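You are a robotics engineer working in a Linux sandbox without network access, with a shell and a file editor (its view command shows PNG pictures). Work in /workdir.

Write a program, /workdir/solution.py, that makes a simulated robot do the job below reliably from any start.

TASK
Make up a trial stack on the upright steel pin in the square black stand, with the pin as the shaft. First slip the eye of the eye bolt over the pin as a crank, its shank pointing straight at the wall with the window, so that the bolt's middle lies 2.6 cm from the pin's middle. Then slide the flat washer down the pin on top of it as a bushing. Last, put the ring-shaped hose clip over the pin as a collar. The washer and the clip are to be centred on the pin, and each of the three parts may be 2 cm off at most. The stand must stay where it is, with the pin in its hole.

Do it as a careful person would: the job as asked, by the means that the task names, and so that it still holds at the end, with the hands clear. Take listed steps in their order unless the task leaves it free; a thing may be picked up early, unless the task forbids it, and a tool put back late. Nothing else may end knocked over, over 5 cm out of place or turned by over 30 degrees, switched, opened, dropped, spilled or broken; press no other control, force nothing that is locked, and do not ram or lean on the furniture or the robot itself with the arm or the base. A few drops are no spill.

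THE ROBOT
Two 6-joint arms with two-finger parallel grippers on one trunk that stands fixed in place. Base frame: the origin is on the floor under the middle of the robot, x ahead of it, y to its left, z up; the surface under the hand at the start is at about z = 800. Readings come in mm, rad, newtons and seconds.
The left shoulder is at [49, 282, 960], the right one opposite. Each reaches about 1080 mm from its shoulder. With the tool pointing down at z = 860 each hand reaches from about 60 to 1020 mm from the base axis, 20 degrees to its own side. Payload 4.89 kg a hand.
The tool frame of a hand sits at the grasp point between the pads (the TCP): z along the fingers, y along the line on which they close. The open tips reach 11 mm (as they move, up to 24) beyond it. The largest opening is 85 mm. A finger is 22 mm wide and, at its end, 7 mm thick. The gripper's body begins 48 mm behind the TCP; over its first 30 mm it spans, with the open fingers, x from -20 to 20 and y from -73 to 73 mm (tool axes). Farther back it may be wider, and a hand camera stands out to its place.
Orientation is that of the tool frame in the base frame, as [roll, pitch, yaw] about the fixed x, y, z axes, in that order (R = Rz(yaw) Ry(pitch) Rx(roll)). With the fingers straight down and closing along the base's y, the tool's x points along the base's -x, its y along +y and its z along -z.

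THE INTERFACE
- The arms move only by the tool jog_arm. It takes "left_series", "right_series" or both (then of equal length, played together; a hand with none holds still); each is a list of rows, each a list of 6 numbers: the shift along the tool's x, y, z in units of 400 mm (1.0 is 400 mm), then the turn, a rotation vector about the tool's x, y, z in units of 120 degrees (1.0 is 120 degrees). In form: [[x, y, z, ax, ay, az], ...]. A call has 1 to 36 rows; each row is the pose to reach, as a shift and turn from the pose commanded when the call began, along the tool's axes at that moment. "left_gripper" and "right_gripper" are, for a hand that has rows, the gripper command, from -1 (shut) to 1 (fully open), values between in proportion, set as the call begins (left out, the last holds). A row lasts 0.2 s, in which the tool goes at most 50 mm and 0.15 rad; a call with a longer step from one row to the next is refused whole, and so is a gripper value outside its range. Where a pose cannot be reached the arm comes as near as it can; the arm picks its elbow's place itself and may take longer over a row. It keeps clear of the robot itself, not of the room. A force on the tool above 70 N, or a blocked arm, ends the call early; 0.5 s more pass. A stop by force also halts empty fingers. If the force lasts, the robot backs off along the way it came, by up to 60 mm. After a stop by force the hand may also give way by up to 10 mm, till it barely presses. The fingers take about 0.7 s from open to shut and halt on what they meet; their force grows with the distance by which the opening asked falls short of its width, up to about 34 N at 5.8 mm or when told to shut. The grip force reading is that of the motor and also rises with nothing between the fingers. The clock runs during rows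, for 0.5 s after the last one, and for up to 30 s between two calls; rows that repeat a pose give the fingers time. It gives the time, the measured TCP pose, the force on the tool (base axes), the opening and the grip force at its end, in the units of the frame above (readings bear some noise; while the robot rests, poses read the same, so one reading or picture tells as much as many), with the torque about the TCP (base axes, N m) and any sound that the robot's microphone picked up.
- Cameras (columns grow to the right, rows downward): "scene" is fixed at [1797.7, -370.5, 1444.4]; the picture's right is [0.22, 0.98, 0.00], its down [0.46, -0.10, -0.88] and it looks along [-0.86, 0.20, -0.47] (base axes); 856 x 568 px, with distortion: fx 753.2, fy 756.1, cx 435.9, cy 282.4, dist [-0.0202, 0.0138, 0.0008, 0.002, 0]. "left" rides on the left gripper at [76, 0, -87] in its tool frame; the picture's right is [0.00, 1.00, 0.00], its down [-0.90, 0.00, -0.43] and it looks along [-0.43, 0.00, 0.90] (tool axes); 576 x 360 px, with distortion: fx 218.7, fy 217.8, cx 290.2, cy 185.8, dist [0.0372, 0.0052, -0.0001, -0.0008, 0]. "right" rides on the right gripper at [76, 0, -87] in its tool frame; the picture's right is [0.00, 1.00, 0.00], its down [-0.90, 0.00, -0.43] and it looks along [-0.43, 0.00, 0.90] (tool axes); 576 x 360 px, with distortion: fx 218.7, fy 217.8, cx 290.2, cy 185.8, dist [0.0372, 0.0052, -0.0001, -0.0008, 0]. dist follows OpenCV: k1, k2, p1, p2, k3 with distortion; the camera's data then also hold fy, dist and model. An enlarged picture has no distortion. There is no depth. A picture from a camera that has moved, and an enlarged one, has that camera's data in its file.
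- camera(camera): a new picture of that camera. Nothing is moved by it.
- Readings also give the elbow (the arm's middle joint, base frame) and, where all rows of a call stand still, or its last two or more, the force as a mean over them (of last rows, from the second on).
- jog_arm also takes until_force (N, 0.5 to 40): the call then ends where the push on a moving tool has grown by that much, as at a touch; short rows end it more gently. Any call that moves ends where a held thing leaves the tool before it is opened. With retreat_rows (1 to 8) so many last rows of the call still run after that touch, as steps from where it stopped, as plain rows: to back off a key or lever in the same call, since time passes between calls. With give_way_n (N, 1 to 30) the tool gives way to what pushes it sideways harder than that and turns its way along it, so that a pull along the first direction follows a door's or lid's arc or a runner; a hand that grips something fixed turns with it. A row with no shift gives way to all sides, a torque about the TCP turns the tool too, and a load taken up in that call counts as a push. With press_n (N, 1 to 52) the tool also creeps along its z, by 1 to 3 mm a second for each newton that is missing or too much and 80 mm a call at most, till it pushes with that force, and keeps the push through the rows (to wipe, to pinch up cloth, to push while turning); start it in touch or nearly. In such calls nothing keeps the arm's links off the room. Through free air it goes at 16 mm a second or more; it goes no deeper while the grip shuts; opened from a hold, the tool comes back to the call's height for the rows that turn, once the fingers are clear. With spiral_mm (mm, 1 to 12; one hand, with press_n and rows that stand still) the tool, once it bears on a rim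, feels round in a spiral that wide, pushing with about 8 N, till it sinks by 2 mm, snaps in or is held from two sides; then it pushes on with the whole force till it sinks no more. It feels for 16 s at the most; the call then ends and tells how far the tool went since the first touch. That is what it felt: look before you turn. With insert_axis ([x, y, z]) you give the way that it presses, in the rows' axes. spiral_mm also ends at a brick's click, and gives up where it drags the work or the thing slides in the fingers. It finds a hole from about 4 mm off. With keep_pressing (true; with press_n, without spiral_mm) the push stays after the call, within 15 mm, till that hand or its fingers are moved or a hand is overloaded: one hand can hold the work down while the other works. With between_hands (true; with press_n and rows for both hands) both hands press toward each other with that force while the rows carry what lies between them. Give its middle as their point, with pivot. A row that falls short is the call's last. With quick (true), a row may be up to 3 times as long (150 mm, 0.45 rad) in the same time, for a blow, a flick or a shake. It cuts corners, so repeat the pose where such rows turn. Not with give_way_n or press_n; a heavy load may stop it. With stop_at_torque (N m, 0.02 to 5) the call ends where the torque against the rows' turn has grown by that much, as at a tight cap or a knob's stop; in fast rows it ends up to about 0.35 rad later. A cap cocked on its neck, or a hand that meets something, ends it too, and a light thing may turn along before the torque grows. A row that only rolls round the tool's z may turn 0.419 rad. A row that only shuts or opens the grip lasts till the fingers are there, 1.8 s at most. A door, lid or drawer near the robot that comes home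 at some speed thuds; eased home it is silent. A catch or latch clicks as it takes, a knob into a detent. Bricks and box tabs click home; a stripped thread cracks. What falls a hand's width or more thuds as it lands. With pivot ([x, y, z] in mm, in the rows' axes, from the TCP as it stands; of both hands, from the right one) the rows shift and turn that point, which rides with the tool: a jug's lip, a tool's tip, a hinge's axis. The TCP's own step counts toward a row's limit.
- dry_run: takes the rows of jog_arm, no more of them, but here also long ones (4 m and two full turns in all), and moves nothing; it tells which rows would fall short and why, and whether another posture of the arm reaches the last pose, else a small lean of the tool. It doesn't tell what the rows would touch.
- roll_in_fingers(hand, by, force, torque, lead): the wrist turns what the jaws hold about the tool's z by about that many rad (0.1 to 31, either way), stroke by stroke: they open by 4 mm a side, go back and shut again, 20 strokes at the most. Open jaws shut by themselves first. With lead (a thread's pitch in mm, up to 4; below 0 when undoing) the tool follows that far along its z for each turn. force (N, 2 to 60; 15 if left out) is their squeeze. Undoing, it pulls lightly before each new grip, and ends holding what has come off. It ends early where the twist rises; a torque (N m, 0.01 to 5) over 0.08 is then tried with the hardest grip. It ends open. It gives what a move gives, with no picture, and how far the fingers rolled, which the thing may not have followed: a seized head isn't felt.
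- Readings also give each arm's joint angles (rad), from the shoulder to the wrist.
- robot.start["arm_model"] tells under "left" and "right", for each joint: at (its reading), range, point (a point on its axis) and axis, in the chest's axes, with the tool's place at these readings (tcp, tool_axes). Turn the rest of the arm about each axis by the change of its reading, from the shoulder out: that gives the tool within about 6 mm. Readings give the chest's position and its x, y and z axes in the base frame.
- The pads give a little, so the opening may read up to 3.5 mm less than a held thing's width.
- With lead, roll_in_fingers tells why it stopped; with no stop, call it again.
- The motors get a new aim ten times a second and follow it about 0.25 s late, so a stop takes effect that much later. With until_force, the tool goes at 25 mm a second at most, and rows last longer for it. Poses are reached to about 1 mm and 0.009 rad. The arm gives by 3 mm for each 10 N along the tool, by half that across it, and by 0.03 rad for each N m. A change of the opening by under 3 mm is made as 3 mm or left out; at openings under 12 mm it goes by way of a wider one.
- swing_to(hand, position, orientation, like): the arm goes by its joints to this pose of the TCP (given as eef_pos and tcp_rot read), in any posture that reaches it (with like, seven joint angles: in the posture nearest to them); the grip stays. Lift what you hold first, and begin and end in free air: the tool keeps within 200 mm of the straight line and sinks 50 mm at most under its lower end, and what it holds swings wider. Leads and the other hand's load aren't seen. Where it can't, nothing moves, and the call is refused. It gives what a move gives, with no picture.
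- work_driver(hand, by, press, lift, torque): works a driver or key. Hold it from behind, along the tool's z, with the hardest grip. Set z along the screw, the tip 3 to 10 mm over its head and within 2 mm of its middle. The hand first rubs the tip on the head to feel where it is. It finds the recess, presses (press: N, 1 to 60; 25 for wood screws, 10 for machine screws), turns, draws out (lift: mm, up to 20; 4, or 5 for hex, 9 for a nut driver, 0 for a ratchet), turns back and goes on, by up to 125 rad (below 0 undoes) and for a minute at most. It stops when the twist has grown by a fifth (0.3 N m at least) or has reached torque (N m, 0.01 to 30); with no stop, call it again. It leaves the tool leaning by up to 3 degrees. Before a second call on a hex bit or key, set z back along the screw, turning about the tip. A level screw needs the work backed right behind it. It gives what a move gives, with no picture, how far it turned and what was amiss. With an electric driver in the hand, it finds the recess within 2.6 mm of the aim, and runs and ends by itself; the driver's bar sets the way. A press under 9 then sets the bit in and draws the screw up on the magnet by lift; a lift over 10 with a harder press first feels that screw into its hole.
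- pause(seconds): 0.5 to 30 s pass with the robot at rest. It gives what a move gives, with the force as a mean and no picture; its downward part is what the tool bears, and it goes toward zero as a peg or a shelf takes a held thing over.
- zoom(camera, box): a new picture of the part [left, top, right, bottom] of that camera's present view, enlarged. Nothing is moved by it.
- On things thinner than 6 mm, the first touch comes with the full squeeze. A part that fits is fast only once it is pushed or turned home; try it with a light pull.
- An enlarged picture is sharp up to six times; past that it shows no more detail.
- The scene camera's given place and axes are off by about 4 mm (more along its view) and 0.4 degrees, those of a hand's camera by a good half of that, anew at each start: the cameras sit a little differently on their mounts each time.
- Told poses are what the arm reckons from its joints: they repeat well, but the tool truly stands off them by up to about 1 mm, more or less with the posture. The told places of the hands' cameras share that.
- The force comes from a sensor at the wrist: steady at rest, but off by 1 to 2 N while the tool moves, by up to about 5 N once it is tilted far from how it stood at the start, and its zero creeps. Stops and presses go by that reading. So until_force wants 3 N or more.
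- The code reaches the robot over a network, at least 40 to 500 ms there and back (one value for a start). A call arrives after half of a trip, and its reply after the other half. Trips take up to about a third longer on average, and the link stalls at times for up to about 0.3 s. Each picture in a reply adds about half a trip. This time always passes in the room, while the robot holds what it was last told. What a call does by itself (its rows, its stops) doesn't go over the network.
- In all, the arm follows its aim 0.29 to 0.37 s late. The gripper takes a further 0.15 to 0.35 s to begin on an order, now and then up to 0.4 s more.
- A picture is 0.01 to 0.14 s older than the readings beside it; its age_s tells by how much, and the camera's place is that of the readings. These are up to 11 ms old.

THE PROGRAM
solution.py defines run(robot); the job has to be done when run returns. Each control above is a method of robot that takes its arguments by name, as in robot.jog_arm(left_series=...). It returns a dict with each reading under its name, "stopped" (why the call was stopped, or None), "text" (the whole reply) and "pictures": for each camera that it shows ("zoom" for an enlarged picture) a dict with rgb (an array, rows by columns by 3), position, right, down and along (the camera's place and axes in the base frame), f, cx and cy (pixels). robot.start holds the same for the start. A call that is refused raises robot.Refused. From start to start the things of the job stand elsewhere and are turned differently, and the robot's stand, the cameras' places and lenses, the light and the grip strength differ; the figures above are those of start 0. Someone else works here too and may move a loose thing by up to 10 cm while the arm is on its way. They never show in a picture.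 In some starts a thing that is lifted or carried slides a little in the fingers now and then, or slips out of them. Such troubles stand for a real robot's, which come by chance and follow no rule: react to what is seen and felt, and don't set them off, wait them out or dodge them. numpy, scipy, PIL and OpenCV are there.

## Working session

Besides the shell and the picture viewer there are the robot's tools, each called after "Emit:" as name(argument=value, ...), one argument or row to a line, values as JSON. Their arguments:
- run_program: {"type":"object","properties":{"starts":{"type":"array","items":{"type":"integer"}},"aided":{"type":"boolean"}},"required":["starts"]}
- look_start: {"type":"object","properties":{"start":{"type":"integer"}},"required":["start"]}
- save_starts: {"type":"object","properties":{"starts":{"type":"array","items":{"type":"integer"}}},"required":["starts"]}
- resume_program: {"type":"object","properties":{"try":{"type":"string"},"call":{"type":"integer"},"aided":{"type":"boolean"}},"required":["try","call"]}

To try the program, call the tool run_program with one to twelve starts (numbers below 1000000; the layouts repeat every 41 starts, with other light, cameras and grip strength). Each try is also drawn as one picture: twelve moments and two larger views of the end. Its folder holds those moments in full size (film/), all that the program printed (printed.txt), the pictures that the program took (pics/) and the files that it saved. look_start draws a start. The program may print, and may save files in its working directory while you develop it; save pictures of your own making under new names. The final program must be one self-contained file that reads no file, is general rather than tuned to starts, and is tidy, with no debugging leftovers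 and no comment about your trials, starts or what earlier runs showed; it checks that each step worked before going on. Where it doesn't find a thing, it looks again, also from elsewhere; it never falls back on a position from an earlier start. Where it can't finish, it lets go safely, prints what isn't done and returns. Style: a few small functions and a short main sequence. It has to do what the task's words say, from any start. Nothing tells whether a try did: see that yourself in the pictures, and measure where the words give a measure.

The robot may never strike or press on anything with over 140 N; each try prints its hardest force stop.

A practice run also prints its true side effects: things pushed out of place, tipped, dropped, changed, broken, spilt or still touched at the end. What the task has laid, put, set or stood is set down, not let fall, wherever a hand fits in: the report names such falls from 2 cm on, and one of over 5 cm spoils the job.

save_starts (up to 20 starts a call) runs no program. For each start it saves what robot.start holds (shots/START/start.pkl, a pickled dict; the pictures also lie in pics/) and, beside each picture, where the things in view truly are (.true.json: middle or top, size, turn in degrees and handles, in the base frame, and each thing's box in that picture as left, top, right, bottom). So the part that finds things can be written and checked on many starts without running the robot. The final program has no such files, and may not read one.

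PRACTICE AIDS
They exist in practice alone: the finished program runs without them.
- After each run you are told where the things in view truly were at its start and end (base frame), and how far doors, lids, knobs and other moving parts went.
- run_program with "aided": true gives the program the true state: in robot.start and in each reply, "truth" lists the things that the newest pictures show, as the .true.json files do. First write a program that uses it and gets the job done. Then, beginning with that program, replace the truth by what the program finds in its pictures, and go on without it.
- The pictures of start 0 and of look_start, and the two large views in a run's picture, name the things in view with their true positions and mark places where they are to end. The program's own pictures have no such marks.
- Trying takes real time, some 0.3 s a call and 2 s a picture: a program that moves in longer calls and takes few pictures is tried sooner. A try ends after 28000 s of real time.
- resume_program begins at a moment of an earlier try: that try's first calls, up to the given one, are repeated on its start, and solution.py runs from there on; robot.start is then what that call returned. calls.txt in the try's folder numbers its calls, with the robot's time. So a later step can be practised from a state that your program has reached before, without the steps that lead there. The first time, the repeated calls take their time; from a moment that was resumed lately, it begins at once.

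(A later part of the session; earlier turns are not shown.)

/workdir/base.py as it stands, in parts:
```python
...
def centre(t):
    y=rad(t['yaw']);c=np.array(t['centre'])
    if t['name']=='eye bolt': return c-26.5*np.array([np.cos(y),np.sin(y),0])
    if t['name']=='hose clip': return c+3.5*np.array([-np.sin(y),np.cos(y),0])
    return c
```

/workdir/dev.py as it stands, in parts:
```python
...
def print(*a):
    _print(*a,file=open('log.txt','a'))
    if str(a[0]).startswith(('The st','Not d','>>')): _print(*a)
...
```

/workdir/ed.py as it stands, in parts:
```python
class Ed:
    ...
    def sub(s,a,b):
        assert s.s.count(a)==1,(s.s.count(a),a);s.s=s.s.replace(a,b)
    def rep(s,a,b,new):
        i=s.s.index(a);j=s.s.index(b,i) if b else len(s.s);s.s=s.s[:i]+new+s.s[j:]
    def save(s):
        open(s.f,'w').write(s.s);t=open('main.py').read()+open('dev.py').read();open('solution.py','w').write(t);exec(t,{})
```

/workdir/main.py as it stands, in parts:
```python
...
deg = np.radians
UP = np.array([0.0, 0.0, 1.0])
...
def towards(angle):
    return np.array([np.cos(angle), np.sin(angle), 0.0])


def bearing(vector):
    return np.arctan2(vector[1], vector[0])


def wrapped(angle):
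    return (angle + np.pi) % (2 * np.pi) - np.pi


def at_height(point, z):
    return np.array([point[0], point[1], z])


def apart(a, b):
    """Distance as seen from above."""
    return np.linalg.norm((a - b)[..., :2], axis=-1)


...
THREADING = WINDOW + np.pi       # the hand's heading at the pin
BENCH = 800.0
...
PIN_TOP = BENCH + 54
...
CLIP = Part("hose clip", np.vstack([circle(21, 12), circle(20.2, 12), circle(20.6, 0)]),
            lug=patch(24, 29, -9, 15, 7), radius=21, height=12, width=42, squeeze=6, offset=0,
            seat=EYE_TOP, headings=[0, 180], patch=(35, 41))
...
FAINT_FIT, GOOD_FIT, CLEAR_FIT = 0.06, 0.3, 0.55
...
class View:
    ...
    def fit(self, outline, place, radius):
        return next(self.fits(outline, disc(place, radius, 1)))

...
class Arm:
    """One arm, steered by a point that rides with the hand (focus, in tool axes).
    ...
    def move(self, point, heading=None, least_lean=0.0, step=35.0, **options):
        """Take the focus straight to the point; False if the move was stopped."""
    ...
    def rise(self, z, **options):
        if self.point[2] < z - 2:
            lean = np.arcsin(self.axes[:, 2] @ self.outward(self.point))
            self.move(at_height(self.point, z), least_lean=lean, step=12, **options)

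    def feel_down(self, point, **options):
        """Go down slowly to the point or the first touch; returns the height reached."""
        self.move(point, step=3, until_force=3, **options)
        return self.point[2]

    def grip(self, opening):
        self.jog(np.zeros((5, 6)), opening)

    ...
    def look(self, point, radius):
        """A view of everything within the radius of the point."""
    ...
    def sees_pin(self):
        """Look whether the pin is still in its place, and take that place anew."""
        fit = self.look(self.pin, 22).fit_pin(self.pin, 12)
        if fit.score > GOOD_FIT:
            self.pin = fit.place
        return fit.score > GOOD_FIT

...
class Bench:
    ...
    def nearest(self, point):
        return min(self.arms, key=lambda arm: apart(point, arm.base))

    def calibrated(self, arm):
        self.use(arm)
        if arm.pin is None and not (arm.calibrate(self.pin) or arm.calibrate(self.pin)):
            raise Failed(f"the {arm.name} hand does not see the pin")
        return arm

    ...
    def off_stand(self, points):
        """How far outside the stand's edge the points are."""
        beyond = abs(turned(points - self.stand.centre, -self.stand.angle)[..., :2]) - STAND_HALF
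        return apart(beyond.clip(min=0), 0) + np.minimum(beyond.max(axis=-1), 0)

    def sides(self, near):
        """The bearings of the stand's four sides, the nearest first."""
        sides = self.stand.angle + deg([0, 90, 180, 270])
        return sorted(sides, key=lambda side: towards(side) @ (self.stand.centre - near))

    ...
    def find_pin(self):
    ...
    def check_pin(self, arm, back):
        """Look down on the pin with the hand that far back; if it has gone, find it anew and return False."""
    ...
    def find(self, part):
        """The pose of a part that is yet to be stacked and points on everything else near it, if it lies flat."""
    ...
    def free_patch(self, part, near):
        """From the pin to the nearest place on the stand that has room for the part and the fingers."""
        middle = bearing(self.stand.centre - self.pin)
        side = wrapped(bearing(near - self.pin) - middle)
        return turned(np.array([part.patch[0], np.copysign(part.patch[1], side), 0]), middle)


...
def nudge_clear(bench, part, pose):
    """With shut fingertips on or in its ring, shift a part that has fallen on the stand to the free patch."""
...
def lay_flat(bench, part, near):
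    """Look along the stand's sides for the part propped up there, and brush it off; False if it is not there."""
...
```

```bash
cd /workdir && cat dev.py inj2.py; for s in 89 87; do echo "== $s"; sed -E 's/ +/ /g' runs/022_start$s/log.txt | grep -vE "is_seated|calibrate|thread False" | cut -c1-150 | tail -45; done
```

```text
# ======== dev logging
import pickle, sys, time
np.set_printoptions(precision=1,suppress=True,linewidth=200)
_print=print
def print(*a):
    _print(*a,file=open('log.txt','a'))
    if str(a[0]).startswith(('The st','Not d','>>')): _print(*a)
_S=dict(T={},D=[],n=0,t=0)
def _t(n):
    t=_S['T'].get(n)
    return '' if not t else 'T%s y%d t%d'%([int(x) for x in t['centre']],t['yaw'],t['tilt'])
class _R:
    def __init__(s,r): s._r=r;s.start=r.start;s.Refused=r.Refused;_S['T'].update({t['name']:t for t in r.start.get('truth',[])})
    def __getattr__(s,k):
        def f(**kw):
            r=getattr(s._r,k)(**kw);_S['n']+=1
            _S['T'].update({t['name']:t for t in r.get('truth',[])});_S['t']=r.get('clock',_S['t'])
            if k=='zoom': _S['pic']=r['pictures']['zoom']
            if r['stopped'] and 'as much as was asked' not in r['stopped']: print('   !STOP',_S['n'],r['stopped'][:90])
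            if 'short' in r['text']: print('   !SHORT',_S['n'],[l[:160] for l in r['text'].split('\n') if 'short' in l])
            return r
        return f
_look=Arm.look
def look(self,point,radius):
    v=_look(self,point,radius);v.n=_S['n']
    _S['D'].append(dict(n=v.n,who=sys._getframe(1).f_code.co_name,part=_S.get('part'),pic=_S['pic'],P=point,rad=radius,shift=self.axes@self.camera_shift,axes=self.axes,tcp=self.read('eef_pos'),T=dict(_S['T'])))
    return v
Arm.look=look
_fit=View.fit
def fit(self,*a):
    f=_fit(self,*a)
    if sys._getframe(1).f_code.co_name!='fit_swivelled': _S.setdefault('fits',[]).append('%.2f'%f.score)
    _S['sw']=_S.get('sw',[])[-6:]+[f.score]
    return f
View.fit=fit
_fp=View.fit_pin
def fp(self,*a):
    f=_fp(self,*a);_S.setdefault('fits',[]).append('%.2f'%f.score);return f
View.fit_pin=fp
_fs=View.fit_swivelled
def fs(self,*a):
    f=_fs(self,*a);_S.setdefault('fits',[]).append('%.2f@%d'%(f.score,np.argmax(_S['sw'])*6-18));return f
View.fit_swivelled=fs
def _wrap(owner,name,show):
    f=getattr(owner,name) if owner else globals()[name]
    def g(*a,**k):
        for x in a:
            if isinstance(x,Part): _S['part']=x.name
        r=f(*a,**k);print('%3d %s'%(_S['n'],name),show(r,*a),' '.join(_S.pop('fits',[])[-6:]),_t(_S.get('part')));return r
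    setattr(owner,name,g) if owner else globals().__setitem__(name,g)
def _a(a): return '%s w%s g%s'%(a.point,a.read('width'),a.read('grasp_force'))
_wrap(Arm,'calibrate',lambda r,a,g:'%s %s %s'%(a.name,r,a.pin))
_wrap(Bench,'find',lambda r,b,p:'%s %s %d'%(p.name,r[0].centre,np.degrees(r[0].angle)) if r[0] else p.name+' none')
_wrap(None,'plan_slide',lambda r,*_:'%s %s %d'%(r[0].name,r[1][:2],r[2]))
_wrap(None,'slide_clear',lambda r,b,*_:b.arms[0].name+_a(b.arms[0]))
_wrap(None,'nudge_clear',lambda r,b,*_:b.arms[0].name+_a(b.arms[0])+_t('dowel pin'))
_wrap(None,'lay_flat',lambda r,b,*_:str(r)+b.arms[0].name+_a(b.arms[0])+_t('dowel pin'))
_wrap(View,'fit_propped',lambda r,*_:'%s %.2f f%d t%d'%(r[0].place,r[0].score,np.degrees(r[1]),np.degrees(r[2])))
_wrap(None,'pick_up',lambda r,a,*_:'%s %s %s'%(r,a.name,_a(a)))
_wrap(None,'aim',lambda r,a,*_:'%s pin%s focus%s w%s'%(r,a.pin,a.focus,a.read('width')))
_wrap(None,'thread',lambda r,a,*_:'%s %s'%(r,_a(a)))
_wrap(None,'is_seated',lambda r,a,*_:r)
_run=run
def run(robot):
    r=_R(robot)
    try: _run(r)
    finally:
        c=robot.start['pictures']['scene'];P=[d['P'] for d in _S['D'] if d['who']=='calibrate']
        if P:
            p=projection(c)@(P[-1]-25*UP-c['position']);h=45*c['f']/p[2];u,v=p[:2]/p[2]
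            r.zoom(camera='scene',box=[int(u-h),int(v-h),int(u+h),int(v+h)]);cv2.imwrite('end.png',_S['pic']['rgb'][...,::-1])
        pickle.dump(_S['D'],open('data.pkl','wb'));print('cpu %.0f'%time.process_time())

# ======== dev: forced loss of the part at the stand's edge, to test the recovery
_carry=carry;_done=[];_rng=np.random.default_rng()
def carry(arm,part,way):
    if sys._getframe(1).f_code.co_name=='thread' and _done.count(part.name)<(3 if part is CLIP else 0):
        _done.append(part.name)
        c=arm.pin+36.8*towards(WINDOW);sg=np.sign(arm.point[0]-c[0])
        s=deg(_rng.choice([45,45,-45]) if part is not BOLT else -45);s=s if sg>0 else np.pi-s
        d={'washer':_rng.uniform(2,7),'hose clip':_rng.uniform(-2,25),'eye bolt':_rng.uniform(-12,0)}[part.name]
        al=towards(s+np.pi/2);al=al*np.sign(al[0])*sg
        p=c+(45+d)*towards(s)+_rng.uniform(15 if np.sin(s)>0 else -10,35)*al
        if not _carry(arm,part,[(at_height(p,834),THREADING)]): return False
        arm.grip(part.width+9);arm.rise(870);arm.grip(part.width-part.squeeze);arm.look(at_height(p,810),60)
        print('>> drop',part.name,'%d'%d,_t(part.name))
        return False
    return _carry(arm,part,way)
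== 89
288 lay_flat Trueleft[774.1 52.6 819.7] w0.0 g30.3T[863, 76, 829] y-135 t0 T[782, 53, 806] y166 t0
293 find hose clip [780.8 49.6 800. ] 75 0.75 T[782, 53, 806] y166 t0
293 plan_slide right [715.8 36.6] 37 T[782, 53, 806] y166 t0
300 slide_clear right[807.9 74.3 816. ] w37.1 g0.2 0.80 T[782, 53, 806] y166 t0
304 find hose clip [779.9 49.9 800. ] 76 0.69 T[782, 53, 806] y166 t0
304 plan_slide right [727.9 36.9] 36 T[782, 53, 806] y166 t0
310 slide_clear right[807.4 74.5 816.1] w37.1 g0.2 0.76 T[782, 53, 806] y166 t0
314 find hose clip [780. 49.7 800. ] 76 0.73 T[782, 53, 806] y166 t0
314 plan_slide right [728. 36.7] 36 T[782, 53, 806] y166 t0
320 slide_clear right[807.2 74.3 816. ] w37.1 g0.0 0.77 T[782, 53, 806] y166 t0
324 find hose clip [779.9 50. 800. ] 76 0.71 T[782, 53, 806] y166 t0
324 plan_slide right [727.9 37. ] 36 T[782, 53, 806] y166 t0
330 slide_clear right[806.9 74.8 816.3] w37.1 g0.0 0.78 T[782, 53, 806] y166 t0
334 find hose clip [779.9 49.7 800. ] 76 0.70 T[782, 53, 806] y166 t0
334 plan_slide right [727.9 36.7] 36 T[782, 53, 806] y166 t0
340 slide_clear right[807.2 74.2 816.1] w37.1 g0.6 0.77 T[782, 53, 806] y166 t0
344 find hose clip [780. 49.8 800. ] 76 0.70 T[782, 53, 806] y166 t0
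344 plan_slide right [728. 36.8] 36 T[782, 53, 806] y166 t0
350 slide_clear right[807.3 74.4 816.1] w37.1 g0.2 0.75 T[782, 53, 806] y166 t0
354 find hose clip [779.8 49.9 800. ] 76 0.71 T[782, 53, 806] y166 t0
354 plan_slide right [727.8 36.9] 36 T[782, 53, 806] y166 t0
360 slide_clear right[807.5 74.5 816.4] w37.1 g0.2 0.77 T[782, 53, 806] y166 t0
364 find hose clip [780.1 49.9 800. ] 76 0.67 T[782, 53, 806] y166 t0
364 plan_slide right [728.1 36.9] 36 T[782, 53, 806] y166 t0
370 slide_clear right[806.4 74.8 816.1] w36.5 g0.5 0.77 T[782, 53, 806] y166 t0
374 find hose clip [780. 49.8 800. ] 76 0.70 T[782, 53, 806] y166 t0
374 plan_slide right [728. 36.8] 36 T[782, 53, 806] y166 t0
380 slide_clear right[807.2 74.5 816. ] w37.1 g0.5 0.76 T[782, 53, 806] y166 t0
384 find hose clip [779.8 49.7 800. ] 75 0.72 T[782, 53, 806] y166 t0
384 plan_slide right [727.8 36.7] 37 T[782, 53, 806] y166 t0
390 slide_clear right[807.3 74.4 816.5] w36.8 g0.2 0.78 T[782, 53, 806] y166 t0
394 find hose clip [779.9 49.8 800. ] 76 0.72 T[782, 53, 806] y166 t0
394 plan_slide right [727.9 36.8] 36 T[782, 53, 806] y166 t0
400 slide_clear right[807.7 74.1 816.1] w37.1 g0.5 0.78 T[782, 53, 806] y166 t0
404 find hose clip [779.8 49.8 800. ] 76 0.72 T[782, 53, 806] y166 t0
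404 plan_slide right [727.8 36.8] 36 T[782, 53, 806] y166 t0
410 slide_clear right[807.8 74.5 815.9] w37.1 g0.0 0.78 T[782, 53, 806] y166 t0
414 find hose clip [779.8 49.7 800. ] 75 0.71 T[782, 53, 806] y166 t0
414 plan_slide right [727.8 36.7] 37 T[782, 53, 806] y166 t0
420 slide_clear right[808.3 74.4 815.8] w37.1 g0.6 0.77 T[782, 53, 806] y166 t0
424 find hose clip [779.8 49.9 800. ] 76 0.69 T[782, 53, 806] y166 t0
424 plan_slide right [727.8 36.9] 36 T[782, 53, 806] y166 t0
430 slide_clear right[806.8 74.2 816.1] w37.1 g0.2 0.78 T[782, 53, 806] y166 t0
Not done: hose clip (the hose clip could not be put on the pin).
cpu 57
== 87
179 pick_up True left [836.2 109.6 798.3] w42.0 g22.5 0.58 T[839, 104, 806] y23 t0
184 aim True pin[808.1 28.6 854. ] focus[-2.6 -0.8 24. ] w42.0 0.81 0.38@-6 T[854, -16, 842] y2 t0
>> drop hose clip 23 T[874, -48, 806] y17 t0
200 find hose clip [871.6 -43.4 800. ] 288 0.69 0.75 0.72 T[874, -48, 806] y17 t0
200 plan_slide right [ 819.6 -160.4] 24 T[874, -48, 806] y17 t0
210 slide_clear right[ 841.6 -148.8 807.6] w48.0 g0.1 0.75 T[864, -61, 806] y36 t0
217 find hose clip [860.3 -56.8 800. ] 299 0.64 0.76 T[864, -61, 806] y36 t0
223 pick_up True right [858.6 -54.8 798.7] w41.2 g16.5 0.49 T[863, -62, 806] y38 t0
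228 aim True pin[806.9 27.5 854. ] focus[ 0. 0. 24.] w41.2 0.80 0.27@-6 T[853, -18, 841] y11 t0
>> drop hose clip 6 T[866, -7, 816] y40 t44
255 find hose clip [859.4 -6.9 800. ] 304 0.67 0.71 0.05 0.06 0.37 0.07 T[866, -7, 816] y40 t44
258 fit_propped [863.6 -4.8 816.1] 0.66 f90 t50 T[866, -7, 816] y40 t44
262 lay_flat Trueleft[864. 29.8 819.9] w0.0 g23.2T[799, 36, 829] y-125 t0 T[868, 36, 806] y47 t0
267 find hose clip [863.9 38.8 800. ] 317 0.82 T[868, 36, 806] y47 t0
267 plan_slide left [824.9 129.8] 24 T[868, 36, 806] y47 t0
276 slide_clear left[845.9 117.4 805.7] w48.4 g0.0 0.70 T[838, 119, 806] y34 t0
280 find hose clip [834.6 122.8 800. ] 305 0.75 T[838, 119, 806] y34 t0
287 pick_up True left [834.3 124.1 798.5] w42.0 g21.5 0.60 T[838, 118, 806] y35 t0
291 aim False pin[807.8 27.8 854. ] focus[ 0. 0. 24.] w42.0 0.09 T[849, -14, 842] y2 t0
303 find hose clip [848.7 -0.8 818. ] 265 0.84 0.85 0.37 T[852, -7, 806] y2 t0
306 nudge_clear right[848.9 -1.6 862.5] w70.4 g0.1T[770, 50, 829] y-104 t0 0.05 T[852, -7, 806] y2 t0
310 find hose clip [849.5 -3.1 818. ] 266 0.34 T[852, -7, 806] y2 t0
316 nudge_clear right[848.6 -16.1 817.2] w0.0 g23.5T[770, 50, 829] y-104 t0 0.09 T[852, -7, 806] y2 t0
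320 find hose clip [849.5 -4. 818. ] 267 0.33 T[852, -7, 806] y2 t0
326 nudge_clear right[848. -16.2 817.8] w0.0 g19.8T[770, 50, 829] y-104 t0 0.08 T[852, -7, 806] y2 t0
330 find hose clip [848.7 -5.1 818. ] 268 0.40 T[852, -7, 806] y2 t0
336 nudge_clear right[847.4 -15.5 816.8] w0.0 g22.5T[770, 50, 829] y-104 t0 0.18 T[852, -7, 806] y2 t0
340 find hose clip [848.6 -4.8 818. ] 268 0.41 T[852, -7, 806] y2 t0
346 nudge_clear right[847.1 -15.8 818.1] w0.0 g23.7T[770, 50, 829] y-104 t0 0.17 T[852, -7, 806] y2 t0
356 find hose clip [848.5 -5.1 818. ] 268 0.29 0.54 0.43 T[852, -7, 806] y2 t0
362 nudge_clear right[846.2 -16.1 816.8] w0.0 g22.9T[770, 50, 829] y-104 t0 0.21 T[852, -7, 806] y2 t0
366 find hose clip [848.5 -4.8 818. ] 269 0.38 T[852, -7, 806] y2 t0
372 nudge_clear right[846.6 -16. 817.3] w0.0 g19.4T[770, 50, 829] y-104 t0 0.19 T[852, -7, 806] y2 t0
376 find hose clip [848.4 -5. 818. ] 269 0.40 T[852, -7, 806] y2 t0
382 nudge_clear right[847.2 -15.8 818.2] w0.0 g22.9T[770, 50, 829] y-104 t0 0.18 T[852, -7, 806] y2 t0
386 find hose clip [849.3 -4.4 818. ] 267 0.31 T[852, -7, 806] y2 t0
392 nudge_clear right[846.7 -16. 817.1] w0.0 g21.9T[770, 50, 829] y-104 t0 0.20 T[852, -7, 806] y2 t0
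396 find hose clip [848.6 -4.8 818. ] 268 0.40 T[852, -7, 806] y2 t0
402 nudge_clear right[846.6 -16.2 816.8] w0.0 g23.8T[770, 50, 829] y-104 t0 0.17 T[852, -7, 806] y2 t0
406 find hose clip [848.6 -5.2 818. ] 268 0.39 T[852, -7, 806] y2 t0
412 nudge_clear right[846.2 -16. 816.9] w0.0 g22.3T[770, 50, 829] y-104 t0 0.18 T[852, -7, 806] y2 t0
416 find hose clip [849.4 -4.1 818. ] 266 0.34 T[852, -7, 806] y2 t0
422 nudge_clear right[847.6 -16.2 816.8] w0.0 g23.8T[770, 50, 829] y-104 t0 0.09 T[852, -7, 806] y2 t0
Not done: hose clip (the hose clip could not be put on the pin).
cpu 44
```

```bash
cd /workdir && sed -n 445,470p main.py; for s in 89 82 98; do echo "== $s"; sed -E 's/ +/ /g' runs/022_start$s/log.txt | grep -vE "is_seated|calibrate|thread False" | cut -c1-150 | awk '/find hose/{f=1} f' | head -44; done
```

```text
                    return
        raise Failed("the stand with the pin is not to be seen")

    def check_pin(self, arm, back):
        """Look down on the pin with the hand that far back; if it has gone, find it anew and return False."""
        arm.focus = Arm.TIP
        arm.move(arm.pin + 25 * UP - back * towards(THREADING), THREADING, opening=85)
        if not arm.sees_pin():
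            self.find_pin()
            return False
        self.pin, self.stand = arm.pin, Pose(self.stand.centre + arm.pin - self.pin, self.stand.angle)
        return True

    def find(self, part):
        """The pose of a part that is yet to be stacked and points on everything else near it, if it lies flat."""
        for spot, view in self.scan(self.last_seen.get(part.name, self.pin), 135):
            arm, places = self.arms[0], self.ground(disc(spot, 220, 1.5))
            off_pin = places[apart(places, self.pin) > 24]
            for other in self.waiting[1:]:
                if (fit := next(view.fits(other.ring, off_pin))).score > GOOD_FIT:
                    self.last_seen[other.name] = fit.place
            for fit in islice(view.fits(part.ring, places if part is BOLT else off_pin), 5):
                if pose := fit.score > FAINT_FIT and arm.inspect(part, fit.place):
                    if apart(pose.centre, spot) > 60:
                        view = arm.look_down_on(pose.centre, 135)
                        pose = arm.inspect(part, pose.centre) or pose
== 89
140 find hose clip [984.1 113.3 800. ] 78 0.81 T[985, 117, 806] y168 t0
140 plan_slide left [919.1 139.3] 23 T[985, 117, 806] y168 t0
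149 slide_clear left[939.4 127.1 798.8] w48.1 g0.0 0.80 T[929, 138, 806] y166 t0
153 find hose clip [928. 134.8 800. ] 75 0.80 T[929, 138, 806] y166 t0
160 pick_up True left [928.6 135.8 798.9] w42.0 g22.3 0.60 T[929, 138, 806] y166 t0
165 aim True pin[864.1 76.2 854. ] focus[-2.5 -0.1 24.1] w42.0 0.77 0.40@0 T[903, 43, 841] y-179 t4
>> drop hose clip 5 T[906, 7, 819] y-167 t37
208 find hose clip none 0.72 0.74 0.28 T[906, 7, 819] y-167 t37
211 fit_propped [905.6 6.4 807.2] 0.72 f300 t20 T[906, 7, 819] y-167 t37
215 lay_flat Trueleft[919.9 -18.1 820.1] w0.0 g23.3T[863, 76, 829] y-135 t0 T[921, -10, 806] y173 t0
219 find hose clip [921.2 -13.4 800. ] 84 0.81 T[921, -10, 806] y173 t0
219 plan_slide right [ 882.2 -104.4] 38 T[921, -10, 806] y173 t0
229 slide_clear right[915.1 -84.4 798.3] w48.1 g0.0 0.77 T[879, -46, 806] y140 t0
233 find hose clip [876.2 -48.8 800. ] 51 0.72 T[879, -46, 806] y140 t0
238 pick_up False right [876.7 -49.4 813.6] w53.1 g0.4 0.62 T[879, -46, 806] y140 t0
242 find hose clip [875.6 -48.7 800. ] 50 0.73 T[879, -46, 806] y140 t0
242 plan_slide right [ 823.6 -152.7] 38 T[879, -46, 806] y140 t0
251 slide_clear right[ 857.7 -134.3 797.5] w48.1 g0.1 0.75 T[842, -147, 806] y172 t0
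255 find hose clip [ 840.2 -150.7 800. ] 82 0.78 T[842, -147, 806] y172 t0
261 pick_up True right [ 841.2 -150. 797.6] w42.0 g22.2 0.60 T[842, -147, 806] y173 t0
266 aim True pin[863.4 75.3 854. ] focus[-1.9 0.7 24. ] w42.0 0.67 0.45@0 T[822, 44, 843] y-178 t0
>> drop hose clip 15 T[799, 49, 815] y-172 t34
281 find hose clip [800.1 45.9 800. ] 93 0.54 0.76 0.38 T[799, 49, 815] y-172 t34
284 fit_propped [802.2 44.8 810.5] 0.59 f165 t29 T[799, 49, 815] y-172 t34
288 lay_flat Trueleft[774.1 52.6 819.7] w0.0 g30.3T[863, 76, 829] y-135 t0 T[782, 53, 806] y166 t0
293 find hose clip [780.8 49.6 800. ] 75 0.75 T[782, 53, 806] y166 t0
293 plan_slide right [715.8 36.6] 37 T[782, 53, 806] y166 t0
300 slide_clear right[807.9 74.3 816. ] w37.1 g0.2 0.80 T[782, 53, 806] y166 t0
304 find hose clip [779.9 49.9 800. ] 76 0.69 T[782, 53, 806] y166 t0
304 plan_slide right [727.9 36.9] 36 T[782, 53, 806] y166 t0
310 slide_clear right[807.4 74.5 816.1] w37.1 g0.2 0.76 T[782, 53, 806] y166 t0
314 find hose clip [780. 49.7 800. ] 76 0.73 T[782, 53, 806] y166 t0
314 plan_slide right [728. 36.7] 36 T[782, 53, 806] y166 t0
320 slide_clear right[807.2 74.3 816. ] w37.1 g0.0 0.77 T[782, 53, 806] y166 t0
324 find hose clip [779.9 50. 800. ] 76 0.71 T[782, 53, 806] y166 t0
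324 plan_slide right [727.9 37. ] 36 T[782, 53, 806] y166 t0
330 slide_clear right[806.9 74.8 816.3] w37.1 g0.0 0.78 T[782, 53, 806] y166 t0
334 find hose clip [779.9 49.7 800. ] 76 0.70 T[782, 53, 806] y166 t0
334 plan_slide right [727.9 36.7] 36 T[782, 53, 806] y166 t0
340 slide_clear right[807.2 74.2 816.1] w37.1 g0.6 0.77 T[782, 53, 806] y166 t0
344 find hose clip [780. 49.8 800. ] 76 0.70 T[782, 53, 806] y166 t0
344 plan_slide right [728. 36.8] 36 T[782, 53, 806] y166 t0
350 slide_clear right[807.3 74.4 816.1] w37.1 g0.2 0.75 T[782, 53, 806] y166 t0
354 find hose clip [779.8 49.9 800. ] 76 0.71 T[782, 53, 806] y166 t0
== 82
105 find hose clip [1015.2 33.6 800. ] 174 0.81 T[1007, 34, 806] y-89 t0
105 plan_slide left [898.2 85.6] 25 T[1007, 34, 806] y-89 t0
122 slide_clear left[920. 71.9 798.2] w48.4 g0.1 0.79 T[904, 78, 806] y-84 t0
126 find hose clip [909.1 79.6 800. ] 181 0.77 T[904, 78, 806] y-84 t0
132 pick_up True left [906.7 79.8 798.5] w42.0 g18.6 0.44 T[903, 79, 806] y-83 t0
137 aim True pin[864.1 -24.2 854. ] focus[-1.7 0.2 24.3] w42.0 0.80 0.40@0 T[903, -55, 841] y-180 t14
>> drop hose clip 4 T[921, -51, 816] y169 t40
183 find hose clip none 0.77 0.75 0.10 0.12 0.22 T[921, -51, 816] y169 t40
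186 fit_propped [920.7 -57.5 810.5] 0.58 f90 t29 T[921, -51, 816] y169 t40
190 lay_flat Trueright[921.3 -27.6 820.3] w0.0 g18.5T[856, -17, 829] y-128 t0 T[917, -12, 806] y-142 t0
194 find hose clip [920.4 -15.1 800. ] 129 0.81 T[917, -12, 806] y-142 t0
194 plan_slide left [881.4 75.9] 24 T[917, -12, 806] y-142 t0
204 slide_clear left[901.1 62.8 810.5] w48.0 g0.2 0.74 T[908, 14, 806] y-139 t0
211 find hose clip [911.9 11.4 800. ] 134 0.67 0.78 T[908, 14, 806] y-139 t0
211 plan_slide left [885.9 63.4] 24 T[908, 14, 806] y-139 t0
220 slide_clear left[905.9 49.5 798.2] w48.4 g0.0 0.71 T[891, 61, 806] y-145 t0
224 find hose clip [894.1 57.9 800. ] 132 0.73 T[891, 61, 806] y-145 t0
231 pick_up True left [892.6 58.5 798.6] w41.6 g18.8 0.47 T[890, 61, 806] y-144 t0
235 aim False pin[863.7 -24.3 854. ] focus[ 0. 0. 24.] w41.6 0.06 T[903, -55, 840] y174 t14
260 find hose clip [919.3 -70.9 800. ] 70 0.74 0.73 T[920, -68, 806] y160 t0
260 plan_slide right [ 867.3 -174.9] 37 T[920, -68, 806] y160 t0
278 slide_clear right[ 899.8 -157.3 798.7] w48.0 g0.0 0.72 T[858, -150, 806] y122 t0
282 find hose clip [ 855.6 -152.1 800. ] 33 0.70 T[858, -150, 806] y122 t0
288 pick_up True right [ 855.7 -151.4 798.8] w42.0 g19.1 0.53 T[859, -150, 806] y123 t0
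293 aim True pin[845. -11.9 854. ] focus[ 0.5 1.4 24. ] w42.0 0.69 0.40@6 T[813, -52, 841] y-179 t0
>> drop hose clip 0 T[815, -87, 818] y175 t34
308 find hose clip [816.2 -91.1 800. ] 83 0.71 0.72 0.39 T[815, -87, 818] y175 t34
311 fit_propped [817. -89.3 813.5] 0.58 f238 t40 T[815, -87, 818] y175 t34
315 lay_flat Trueright[ 800.7 -116.3 819.9] w0.0 g24.4T[844, -12, 829] y-121 t0 T[808, -104, 806] y-173 t0
320 find hose clip [ 809.2 -107.7 800. ] 96 0.75 T[808, -104, 806] y-173 t0
320 plan_slide left [718.2 -81.7] 22 T[808, -104, 806] y-173 t0
330 slide_clear left[733.8 -99.7 799.5] w48.0 g0.0 0.78 T[725, -85, 806] y160 t0
334 find hose clip [724.2 -88.9 800. ] 69 0.75 T[725, -85, 806] y160 t0
341 pick_up True left [724.3 -87.3 798.6] w42.0 g18.3 0.56 T[725, -85, 806] y160 t0
346 aim True pin[844.8 -11.6 854. ] focus[-2. -0. 24.] w42.0 0.69 0.46@0 T[813, -53, 841] y-180 t1
>> drop hose clip 20 T[789, -84, 815] y-135 t35
362 find hose clip [795.6 -87.3 800. ] 109 0.75 0.74 0.32 T[789, -84, 815] y-135 t35
362 plan_slide left [730.6 -61.3] 23 T[789, -84, 815] y-135 t35
365 slide_clear left[795.6 -87.6 827.5] w67.2 g0.0 0.27 T[789, -84, 815] y-135 t35
372 find hose clip [793.8 -87.3 800. ] 129 0.29 0.43 T[789, -84, 815] y-135 t35
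372 plan_slide left [715.8 -61.3] 22 T[789, -84, 815] y-135 t35
375 slide_clear left[793.8 -86.3 827.3] w67.2 g0.0 0.24 T[789, -84, 815] y-135 t35
379 find hose clip [794.9 -86.8 800. ] 123 0.37 T[789, -84, 815] y-135 t35
379 plan_slide left [716.9 -60.8] 23 T[789, -84, 815] y-135 t35
== 98
113 find hose clip [983.3 163.7 800. ] 228 0.76 0.79 T[981, 159, 806] y-42 t0
113 plan_slide left [931.3 176.7] 23 T[981, 159, 806] y-42 t0
132 slide_clear left[952.8 166.3 797.9] w48.2 g0.1 0.69 T[937, 169, 806] y-39 t0
136 find hose clip [938.5 172.8 800. ] 233 0.70 T[937, 169, 806] y-39 t0
143 pick_up True left [940.4 174.3 798.2] w42.1 g28.0 0.60 T[936, 169, 806] y-38 t0
148 aim True pin[862.8 25.8 854. ] focus[ 0. 0. 24.] w42.1 0.72 0.29@-6 T[904, -14, 842] y2 t8
>> drop hose clip 19 T[935, 29, 806] y23 t0
164 find hose clip [932.2 33.1 800. ] 294 0.68 0.69 0.74 T[935, 29, 806] y23 t0
164 plan_slide left [893.2 111.1] 37 T[935, 29, 806] y23 t0
173 slide_clear left[924.7 92. 798.1] w47.9 g0.1 0.66 T[901, 103, 806] y19 t0
177 find hose clip [899. 108. 800.] 281 0.77 T[901, 103, 806] y19 t0
184 pick_up True left [898.7 108.8 798.1] w42.1 g28.8 0.45 T[901, 103, 806] y20 t0
189 aim True pin[862.7 25.8 854. ] focus[-2.7 -0.7 24.2] w42.1 0.76 0.31@-6 T[903, -16, 842] y1 t8
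>> drop hose clip 18 T[924, 29, 806] y30 t0
205 find hose clip [920.7 32.7 800. ] 301 0.71 0.68 0.80 T[924, 29, 806] y30 t0
205 plan_slide left [881.7 110.7] 37 T[924, 29, 806] y30 t0
214 slide_clear left[914.4 92.1 797.8] w47.9 g0.0 0.64 T[893, 104, 806] y16 t0
218 find hose clip [890.9 108.5 800. ] 279 0.74 T[893, 104, 806] y16 t0
225 pick_up True left [891. 109.4 798.3] w42.1 g28.2 0.51 T[893, 104, 806] y16 t0
230 aim True pin[862.6 25.8 854. ] focus[-2.6 -0.4 24.2] w42.1 0.78 0.34@-6 T[903, -15, 842] y2 t8
>> drop hose clip 0 T[921, 21, 806] y22 t0
246 find hose clip [918.4 25.3 800. ] 293 0.72 0.66 0.71 T[921, 21, 806] y22 t0
246 plan_slide left [866.4 142.3] 36 T[921, 21, 806] y22 t0
255 slide_clear left[897.9 123.3 797.8] w47.9 g0.1 0.64 T[865, 129, 806] y37 t0
259 find hose clip [861.3 132.6 800. ] 307 0.70 T[865, 129, 806] y37 t0
266 pick_up True left [860.9 133.4 798.3] w42.1 g28.3 0.46 T[865, 128, 806] y37 t0
270 aim False pin[862.4 25.2 854. ] focus[ 0. 0. 24.] w42.1 0.16 T[822, -16, 842] y2 t1
295 find hose clip [820.8 -11. 818. ] 273 0.63 0.64 T[822, -16, 824] y1 t0
309 nudge_clear right[802.6 -2.6 820.9] w0.0 g24.9T[847, 33, 829] y-126 t0 0.38 T[812, -8, 824] y13 t2
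313 find hose clip [809.8 -1.8 818. ] 285 0.71 T[812, -8, 824] y14 t0
319 nudge_clear right[813.9 -14.9 820.7] w0.0 g29.4T[847, 33, 829] y-126 t0 0.54 T[814, -14, 824] y10 t0
323 find hose clip [812.2 -8.1 818. ] 280 0.76 T[814, -14, 824] y10 t0
329 nudge_clear right[804.2 -0.1 821.2] w0.0 g27.5T[847, 33, 829] y-126 t0 0.55 T[810, -9, 824] y14 t0
333 find hose clip [807.6 -3.2 818. ] 286 0.71 T[810, -9, 824] y15 t0
342 pick_up True left [807. -3.3 816.3] w42.1 g28.9 0.37 T[809, -9, 824] y16 t0
347 aim True pin[846.4 33.4 854. ] focus[ 0. 0. 24.] w42.1 0.64 0.28@-6 T[812, -14, 841] y-1 t1
351 thread True [846.3 33.7 824.1] w42.1 g29.0 T[846, 27, 832] y-1 t1
The stack is made up.
cpu 29
```

```bash
cd /workdir && ls shots | head -50; ls shots/0 shots/0/pics 2>/dev/null; python3 - <<'E'
import json,glob,numpy as np
for d in sorted(glob.glob('shots/*'),key=lambda s:int(s.split('/')[1])):
    T={}
    for f in glob.glob(d+'/**/*.true.json',recursive=True):
        j=json.load(open(f))
        for t in (j if isinstance(j,list) else j.get('things',j.get('truth',[]))): T[t['name']]=t
    if d.endswith('/0'): print(list(T))
    if 'dowel pin' not in T: continue
    p=np.array(T['dowel pin']['centre'][:2]);c=p+[0,-36.8]
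    def off(q):
        v=np.array(q[:2])-c;a=np.array([v[0]+v[1],v[0]-v[1]])/2**.5;b=abs(a)-45
        return np.linalg.norm(b.clip(min=0))
    print(d,p.round(),{n:(int(off(t['centre']))) for n,t in T.items() if 'centre' in t and off(t['centre'])<110 and n!='dowel pin'})
E
```

```text
0
1
10
11
12
13
14
15
16
17
18
19
2
3
4
5
6
7
8
9
shots/0:
pics
start.pkl

shots/0/pics:
000_left.json
000_left.png
000_left.true.json
000_right.json
000_right.png
000_right.true.json
000_scene.json
000_scene.png
000_scene.true.json
['eye bolt', 'white bench', 'washer', 'hose clip', 'dowel pin']
shots/0 [863. -24.] {}
shots/1 [763.  26.] {'pin stand': 0}
shots/2 [763.  26.] {'washer': 87, 'pin stand': 0}
shots/3 [763.  26.] {'washer': 97, 'pin stand': 0}
shots/4 [813.  26.] {'washer': 91, 'pin stand': 0}
shots/5 [813.  26.] {}
shots/6 [863.  26.] {}
shots/7 [863.  76.] {'washer': 105, 'hose clip': 96, 'pin stand': 0}
shots/9 [813. -24.] {'washer': 106, 'pin stand': 0}
shots/10 [813.  26.] {'hose clip': 64, 'pin stand': 0}
shots/11 [763.  26.] {'washer': 66}
shots/12 [863.  26.] {'hose clip': 92, 'pin stand': 0}
shots/13 [813. -24.] {'pin stand': 0}
shots/14 [813.  76.] {}
shots/15 [813. -24.] {'washer': 95, 'hose clip': 103}
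shots/18 [813.  26.] {'eye bolt': 85, 'washer': 45, 'pin stand': 0}
shots/19 [813.  26.] {'washer': 70, 'pin stand': 0}
```

```bash
cd /workdir && cp main.py main_v5.py && cat > e_.py <<'E'
from ed import Ed
e=Ed()
e.rep('    def check_pin(self, arm, back):','    def find(self, part):','''    def check_pin(self, arm, back=70):
        """Look down on the pin with the hand that far back; a stand that has shifted is found anew first."""
        for _ in range(3):
            self.calibrated(arm).focus = Arm.TIP
            arm.rise(PIN_TOP + 15)
            arm.move(arm.pin + 25 * UP - back * towards(THREADING), THREADING, opening=85)
            if arm.sees_pin() and apart(arm.pin, self.pin) < 5:
                return True
            self.find_pin()
        return False

''')
e.rep('def nudge_clear(bench, part, pose):','def lay_flat(','''def nudge_clear(bench, part, pose):
    """With shut fingertips on or in its ring, shift a part on the stand to the free patch, or one beside it away."""
    arm, side = bench.calibrated(bench.nearest(pose.centre)), bench.sides(pose.centre)[0]
    if pose.centre[2] > BENCH:
        heading, goal = THREADING, arm.pin + bench.free_patch(part, pose.centre)
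    else:
        heading = min(side + deg([-90, 90]), key=lambda heading: abs(wrapped(heading - THREADING)))
        goal = pose.centre + (part.radius + 38 - bench.off_stand(pose.centre)) * towards(side)
    arm.focus = Arm.TIP
    arm.move(at_height(pose.centre, PIN_TOP + 10), heading, opening=70)
    ring, score = arm.look(pose.centre, part.radius + 20).fit(part.ring, pose.centre, 2)
    if score < FAINT_FIT:
        return
    lift, play = (3, 9) if part is CLIP else (-0.6, 0)      # the stand itself is never rubbed
    touch = ring + (ring[2] == BENCH) * 4 * towards(side)
    arm.grip(0)
    arm.move(at_height(touch, ring[2] + 32), step=10)
    z = arm.feel_down(touch - 4 * UP) + lift
    if z < ring[2] + 12:
        arm.move(at_height(touch, z))
        arm.move(at_height(goal + play * towards(bearing(goal - ring)), z), step=4)
        bench.last_seen[part.name] = goal
    bench.check_pin(arm)


''')
e.sub('''                bench.last_seen[part.name] = arm.point
                return True
''','''                bench.last_seen[part.name] = arm.point
                bench.check_pin(arm)
                return True
''')
e.sub('bench.off_stand(pose.centre) > part.radius - 3)','bench.off_stand(pose.centre) > part.radius + 6)')
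e.sub('if flat or not lay_flat(bench, part, near):','if flat or not lay_flat(bench, part, pose.centre if pose else near):')
e.sub('''            if pose.centre[2] > BENCH:
                nudge_clear''','''            if bench.off_stand(pose.centre) < part.radius + 24:
                nudge_clear''')
e.save()
E
python3 e_.py && cat ed.py && cat main.py dev.py inj2.py > solution.py && python3 -c "import solution" && awk 'length>120' main.py
```

```text
class Ed:
    def __init__(s,f='main.py'): s.f=f;s.s=open(f).read()
    def sub(s,a,b):
        assert s.s.count(a)==1,(s.s.count(a),a);s.s=s.s.replace(a,b)
    def rep(s,a,b,new):
        i=s.s.index(a);j=s.s.index(b,i) if b else len(s.s);s.s=s.s[:i]+new+s.s[j:]
    def save(s):
        open(s.f,'w').write(s.s);t=open('main.py').read()+open('dev.py').read();open('solution.py','w').write(t);exec(t,{})
```

```bash
cd /workdir && cat > e_.py <<'E'
from ed import Ed
e=Ed()
e.sub('''    arm.move(at_height(touch, ring[2] + 32), step=10)
''','')
e.sub("any(bench.check_pin(bench.calibrated(arm), back) and","any(bench.check_pin(arm, back) and")
e.save()
E
python3 e_.py && sed -e "s/(3 if part is CLIP else 0)/(2 if part is not BOLT else 0)/" -e "s/'washer':_rng.uniform(2,7)/'washer':_rng.uniform(13,24)/" inj2.py > inj3.py && cat main.py dev.py inj3.py > solution.py && python3 -c "import solution"
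```

```text
(no output)
```

Emit:
run_program(
  starts=[82,87,88,89,98,85],
  aided=true,
)

```text
start 82: the program ran to its end; ended at 620 s after 285 calls; force stops 0; side effects: none; picture: runs/023_start82/film.png
truly, at the start (base frame, mm): eye bolt middle [1055.0, -153.0, 804.0], turned -90.0 degrees; white bench top [945.0, -250.0, 800.0], turned -90.0 degrees; washer middle [702.0, -206.0, 801.0], turned 73.0 degrees; hose clip middle [1007.0, 34.0, 806.0], turned -89.0 degrees; dowel pin middle [863.0, -24.0, 829.0], turned -135.0 degrees; pin stand middle [863.0, -61.0, 809.0], turned -135.0 degrees
truly, at the end (base frame, mm): eye bolt middle [864.0, -51.0, 822.0], turned -90.0 degrees; white bench top [945.0, -250.0, 800.0], turned -90.0 degrees; washer middle [864.0, -25.0, 827.0], turned 6.0 degrees; hose clip middle [943.0, -64.0, 824.0], turned -170.0 degrees
>> drop washer 22 T[799, -36, 801] y86 t0
>> drop washer 16 T[805, -33, 801] y50 t0
>> drop hose clip 22 T[943, -64, 824] y-170 t92
Not done: hose clip (the hose clip is not to be seen).

start 87: the program ran to its end; ended at 1281 s after 561 calls; force stops 0; side effects: none; picture: runs/023_start87/film.png
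truly, at the start (base frame, mm): eye bolt middle [1037.0, -82.0, 804.0], turned -90.0 degrees; white bench top [895.0, -200.0, 800.0], turned -90.0 degrees; washer middle [640.0, -52.0, 801.0], turned -51.0 degrees; hose clip middle [981.0, 46.0, 806.0], turned -55.0 degrees; pin stand middle [813.0, -11.0, 809.0], turned -135.0 degrees; dowel pin middle [813.0, 26.0, 829.0], turned -135.0 degrees
truly, at the end (base frame, mm): eye bolt middle [813.0, -1.0, 822.0], turned -90.0 degrees; white bench top [895.0, -200.0, 800.0], turned -90.0 degrees; washer middle [813.0, 25.0, 827.0], turned -105.0 degrees; hose clip middle [812.0, 21.0, 829.0], turned 0.0 degrees
truly, parts that move: bench scale tare button slides from 0 (shut) to 2 (open) mm: -0 at the start, -0 to -0 on the way, -0 at the end
>> drop washer 13 T[773, -56, 801] y-105 t0
>> drop washer 18 T[749, 14, 801] y-60 t0
>> drop hose clip 8 T[882, -7, 815] y31 t34
>> drop hose clip 0 T[870, -22, 816] y10 t41
The stack is made up.

start 88: the program ran to its end; ended at 800 s after 374 calls; force stops 0; side effects: none; picture: runs/023_start88/film.png
truly, at the start (base frame, mm): eye bolt middle [917.0, -201.0, 804.0], turned -90.0 degrees; white bench top [945.0, -200.0, 800.0], turned -90.0 degrees; washer middle [954.0, -250.0, 801.0], turned -50.0 degrees; hose clip middle [993.0, 166.0, 806.0], turned -19.0 degrees; dowel pin middle [863.0, 26.0, 829.0], turned -135.0 degrees
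truly, at the end (base frame, mm): eye bolt middle [862.0, 0.0, 822.0], turned -89.0 degrees; white bench top [945.0, -200.0, 800.0], turned -90.0 degrees; washer middle [861.0, 27.0, 827.0], turned -3.0 degrees; hose clip middle [861.0, 24.0, 829.0], turned 1.0 degrees
truly, parts that move: bench scale tare button slides from 0 (shut) to 2 (open) mm: -0 at the start, -0 to -0 on the way, -0 at the end
>> drop washer 16 T[936, -1, 801] y-12 t180
>> drop washer 13 T[902, -79, 801] y27 t0
>> drop hose clip 1 T[918, -23, 819] y60 t34
>> drop hose clip 18 T[932, 25, 806] y7 t0
The stack is made up.

start 89: the program ran to its end; ended at 685 s after 350 calls; force stops 0; side effects: none; picture: runs/023_start89/film.png
truly, at the start (base frame, mm): eye bolt middle [1015.0, -116.0, 804.0], turned -90.0 degrees; white bench top [945.0, -150.0, 800.0], turned -90.0 degrees; washer middle [696.0, 58.0, 801.0], turned -83.0 degrees; hose clip middle [985.0, 117.0, 806.0], turned 168.0 degrees; dowel pin middle [863.0, 76.0, 829.0], turned -135.0 degrees; pin stand middle [863.0, 39.0, 809.0], turned -135.0 degrees
truly, at the end (base frame, mm): eye bolt middle [862.0, 49.0, 822.0], turned -91.0 degrees; white bench top [945.0, -150.0, 800.0], turned -90.0 degrees; washer middle [863.0, 76.0, 827.0], turned -178.0 degrees; hose clip middle [864.0, 80.0, 828.0], turned 174.0 degrees
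truly, parts that move: bench scale tare button slides from 0 (shut) to 2 (open) mm: -0 at the start, -0 to -0 on the way, -0 at the end
>> drop washer 19 T[808, 77, 801] y-75 t0
>> drop hose clip 4 T[919, 57, 816] y-172 t40
>> drop hose clip 1 T[918, -13, 806] y170 t0
The stack is made up.

start 98: the program ran to its end; ended at 818 s after 393 calls; force stops 0; side effects: none; picture: runs/023_start98/film.png
truly, at the start (base frame, mm): eye bolt middle [974.0, -202.0, 804.0], turned -90.0 degrees; white bench top [945.0, -200.0, 800.0], turned -90.0 degrees; washer middle [764.0, -199.0, 801.0], turned 179.0 degrees; hose clip middle [981.0, 159.0, 806.0], turned -42.0 degrees
truly, at the end (base frame, mm): eye bolt middle [863.0, -1.0, 822.0], turned -90.0 degrees; white bench top [945.0, -200.0, 800.0], turned -90.0 degrees; washer middle [863.0, 26.0, 827.0], turned -165.0 degrees; hose clip middle [863.0, 22.0, 829.0], turned 0.0 degrees
truly, parts that move: bench scale tare button slides from 0 (shut) to 2 (open) mm: -0 at the start, -0 to -0 on the way, -0 at the end
>> drop washer 21 T[791, 11, 801] y-164 t0
>> drop washer 18 T[806, -47, 801] y151 t0
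>> drop hose clip 23 T[948, 40, 806] y34 t0
>> drop hose clip -1 T[923, -22, 815] y10 t37
The stack is made up.

start 85: the program ran to its end; ended at 1095 s after 456 calls; force stops 0; side effects: none; picture: runs/023_start85/film.png
truly, at the start (base frame, mm): eye bolt middle [798.0, -224.0, 804.0], turned -90.0 degrees; white bench top [845.0, -200.0, 800.0], turned -90.0 degrees; washer middle [615.0, -60.0, 801.0], turned 63.0 degrees; hose clip middle [894.0, 182.0, 806.0], turned -53.0 degrees; dowel pin middle [763.0, 26.0, 829.0], turned -135.0 degrees; pin stand middle [763.0, -11.0, 809.0], turned -135.0 degrees
truly, at the end (base frame, mm): eye bolt middle [745.0, 20.0, 822.0], turned -73.0 degrees; white bench top [845.0, -200.0, 800.0], turned -90.0 degrees; washer middle [738.0, 45.0, 827.0], turned 131.0 degrees; hose clip middle [737.0, 42.0, 829.0], turned 8.0 degrees
truly, parts that move: bench scale tare button slides from 0 (shut) to 2 (open) mm: -0 at the start, -0 to -0 on the way, -0 at the end; copier power key slides from 0 (shut) to 2 (open) mm: -0 at the start, -0 to -0 on the way, -0 at the end; copier copy key slides from 0 (shut) to 2 (open) mm: -0 at the start, -0 to -0 on the way, -0 at the end; copier check key slides from 0 (shut) to 2 (open) mm: -0 at the start, -0 to -0 on the way, -0 at the end
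>> drop washer 15 T[725, -58, 801] y67 t0
>> drop washer 22 T[702, 24, 801] y108 t0
>> drop hose clip -1 T[819, -27, 816] y-2 t43
>> drop hose clip 7 T[818, -13, 818] y50 t35
The stack is made up.
```

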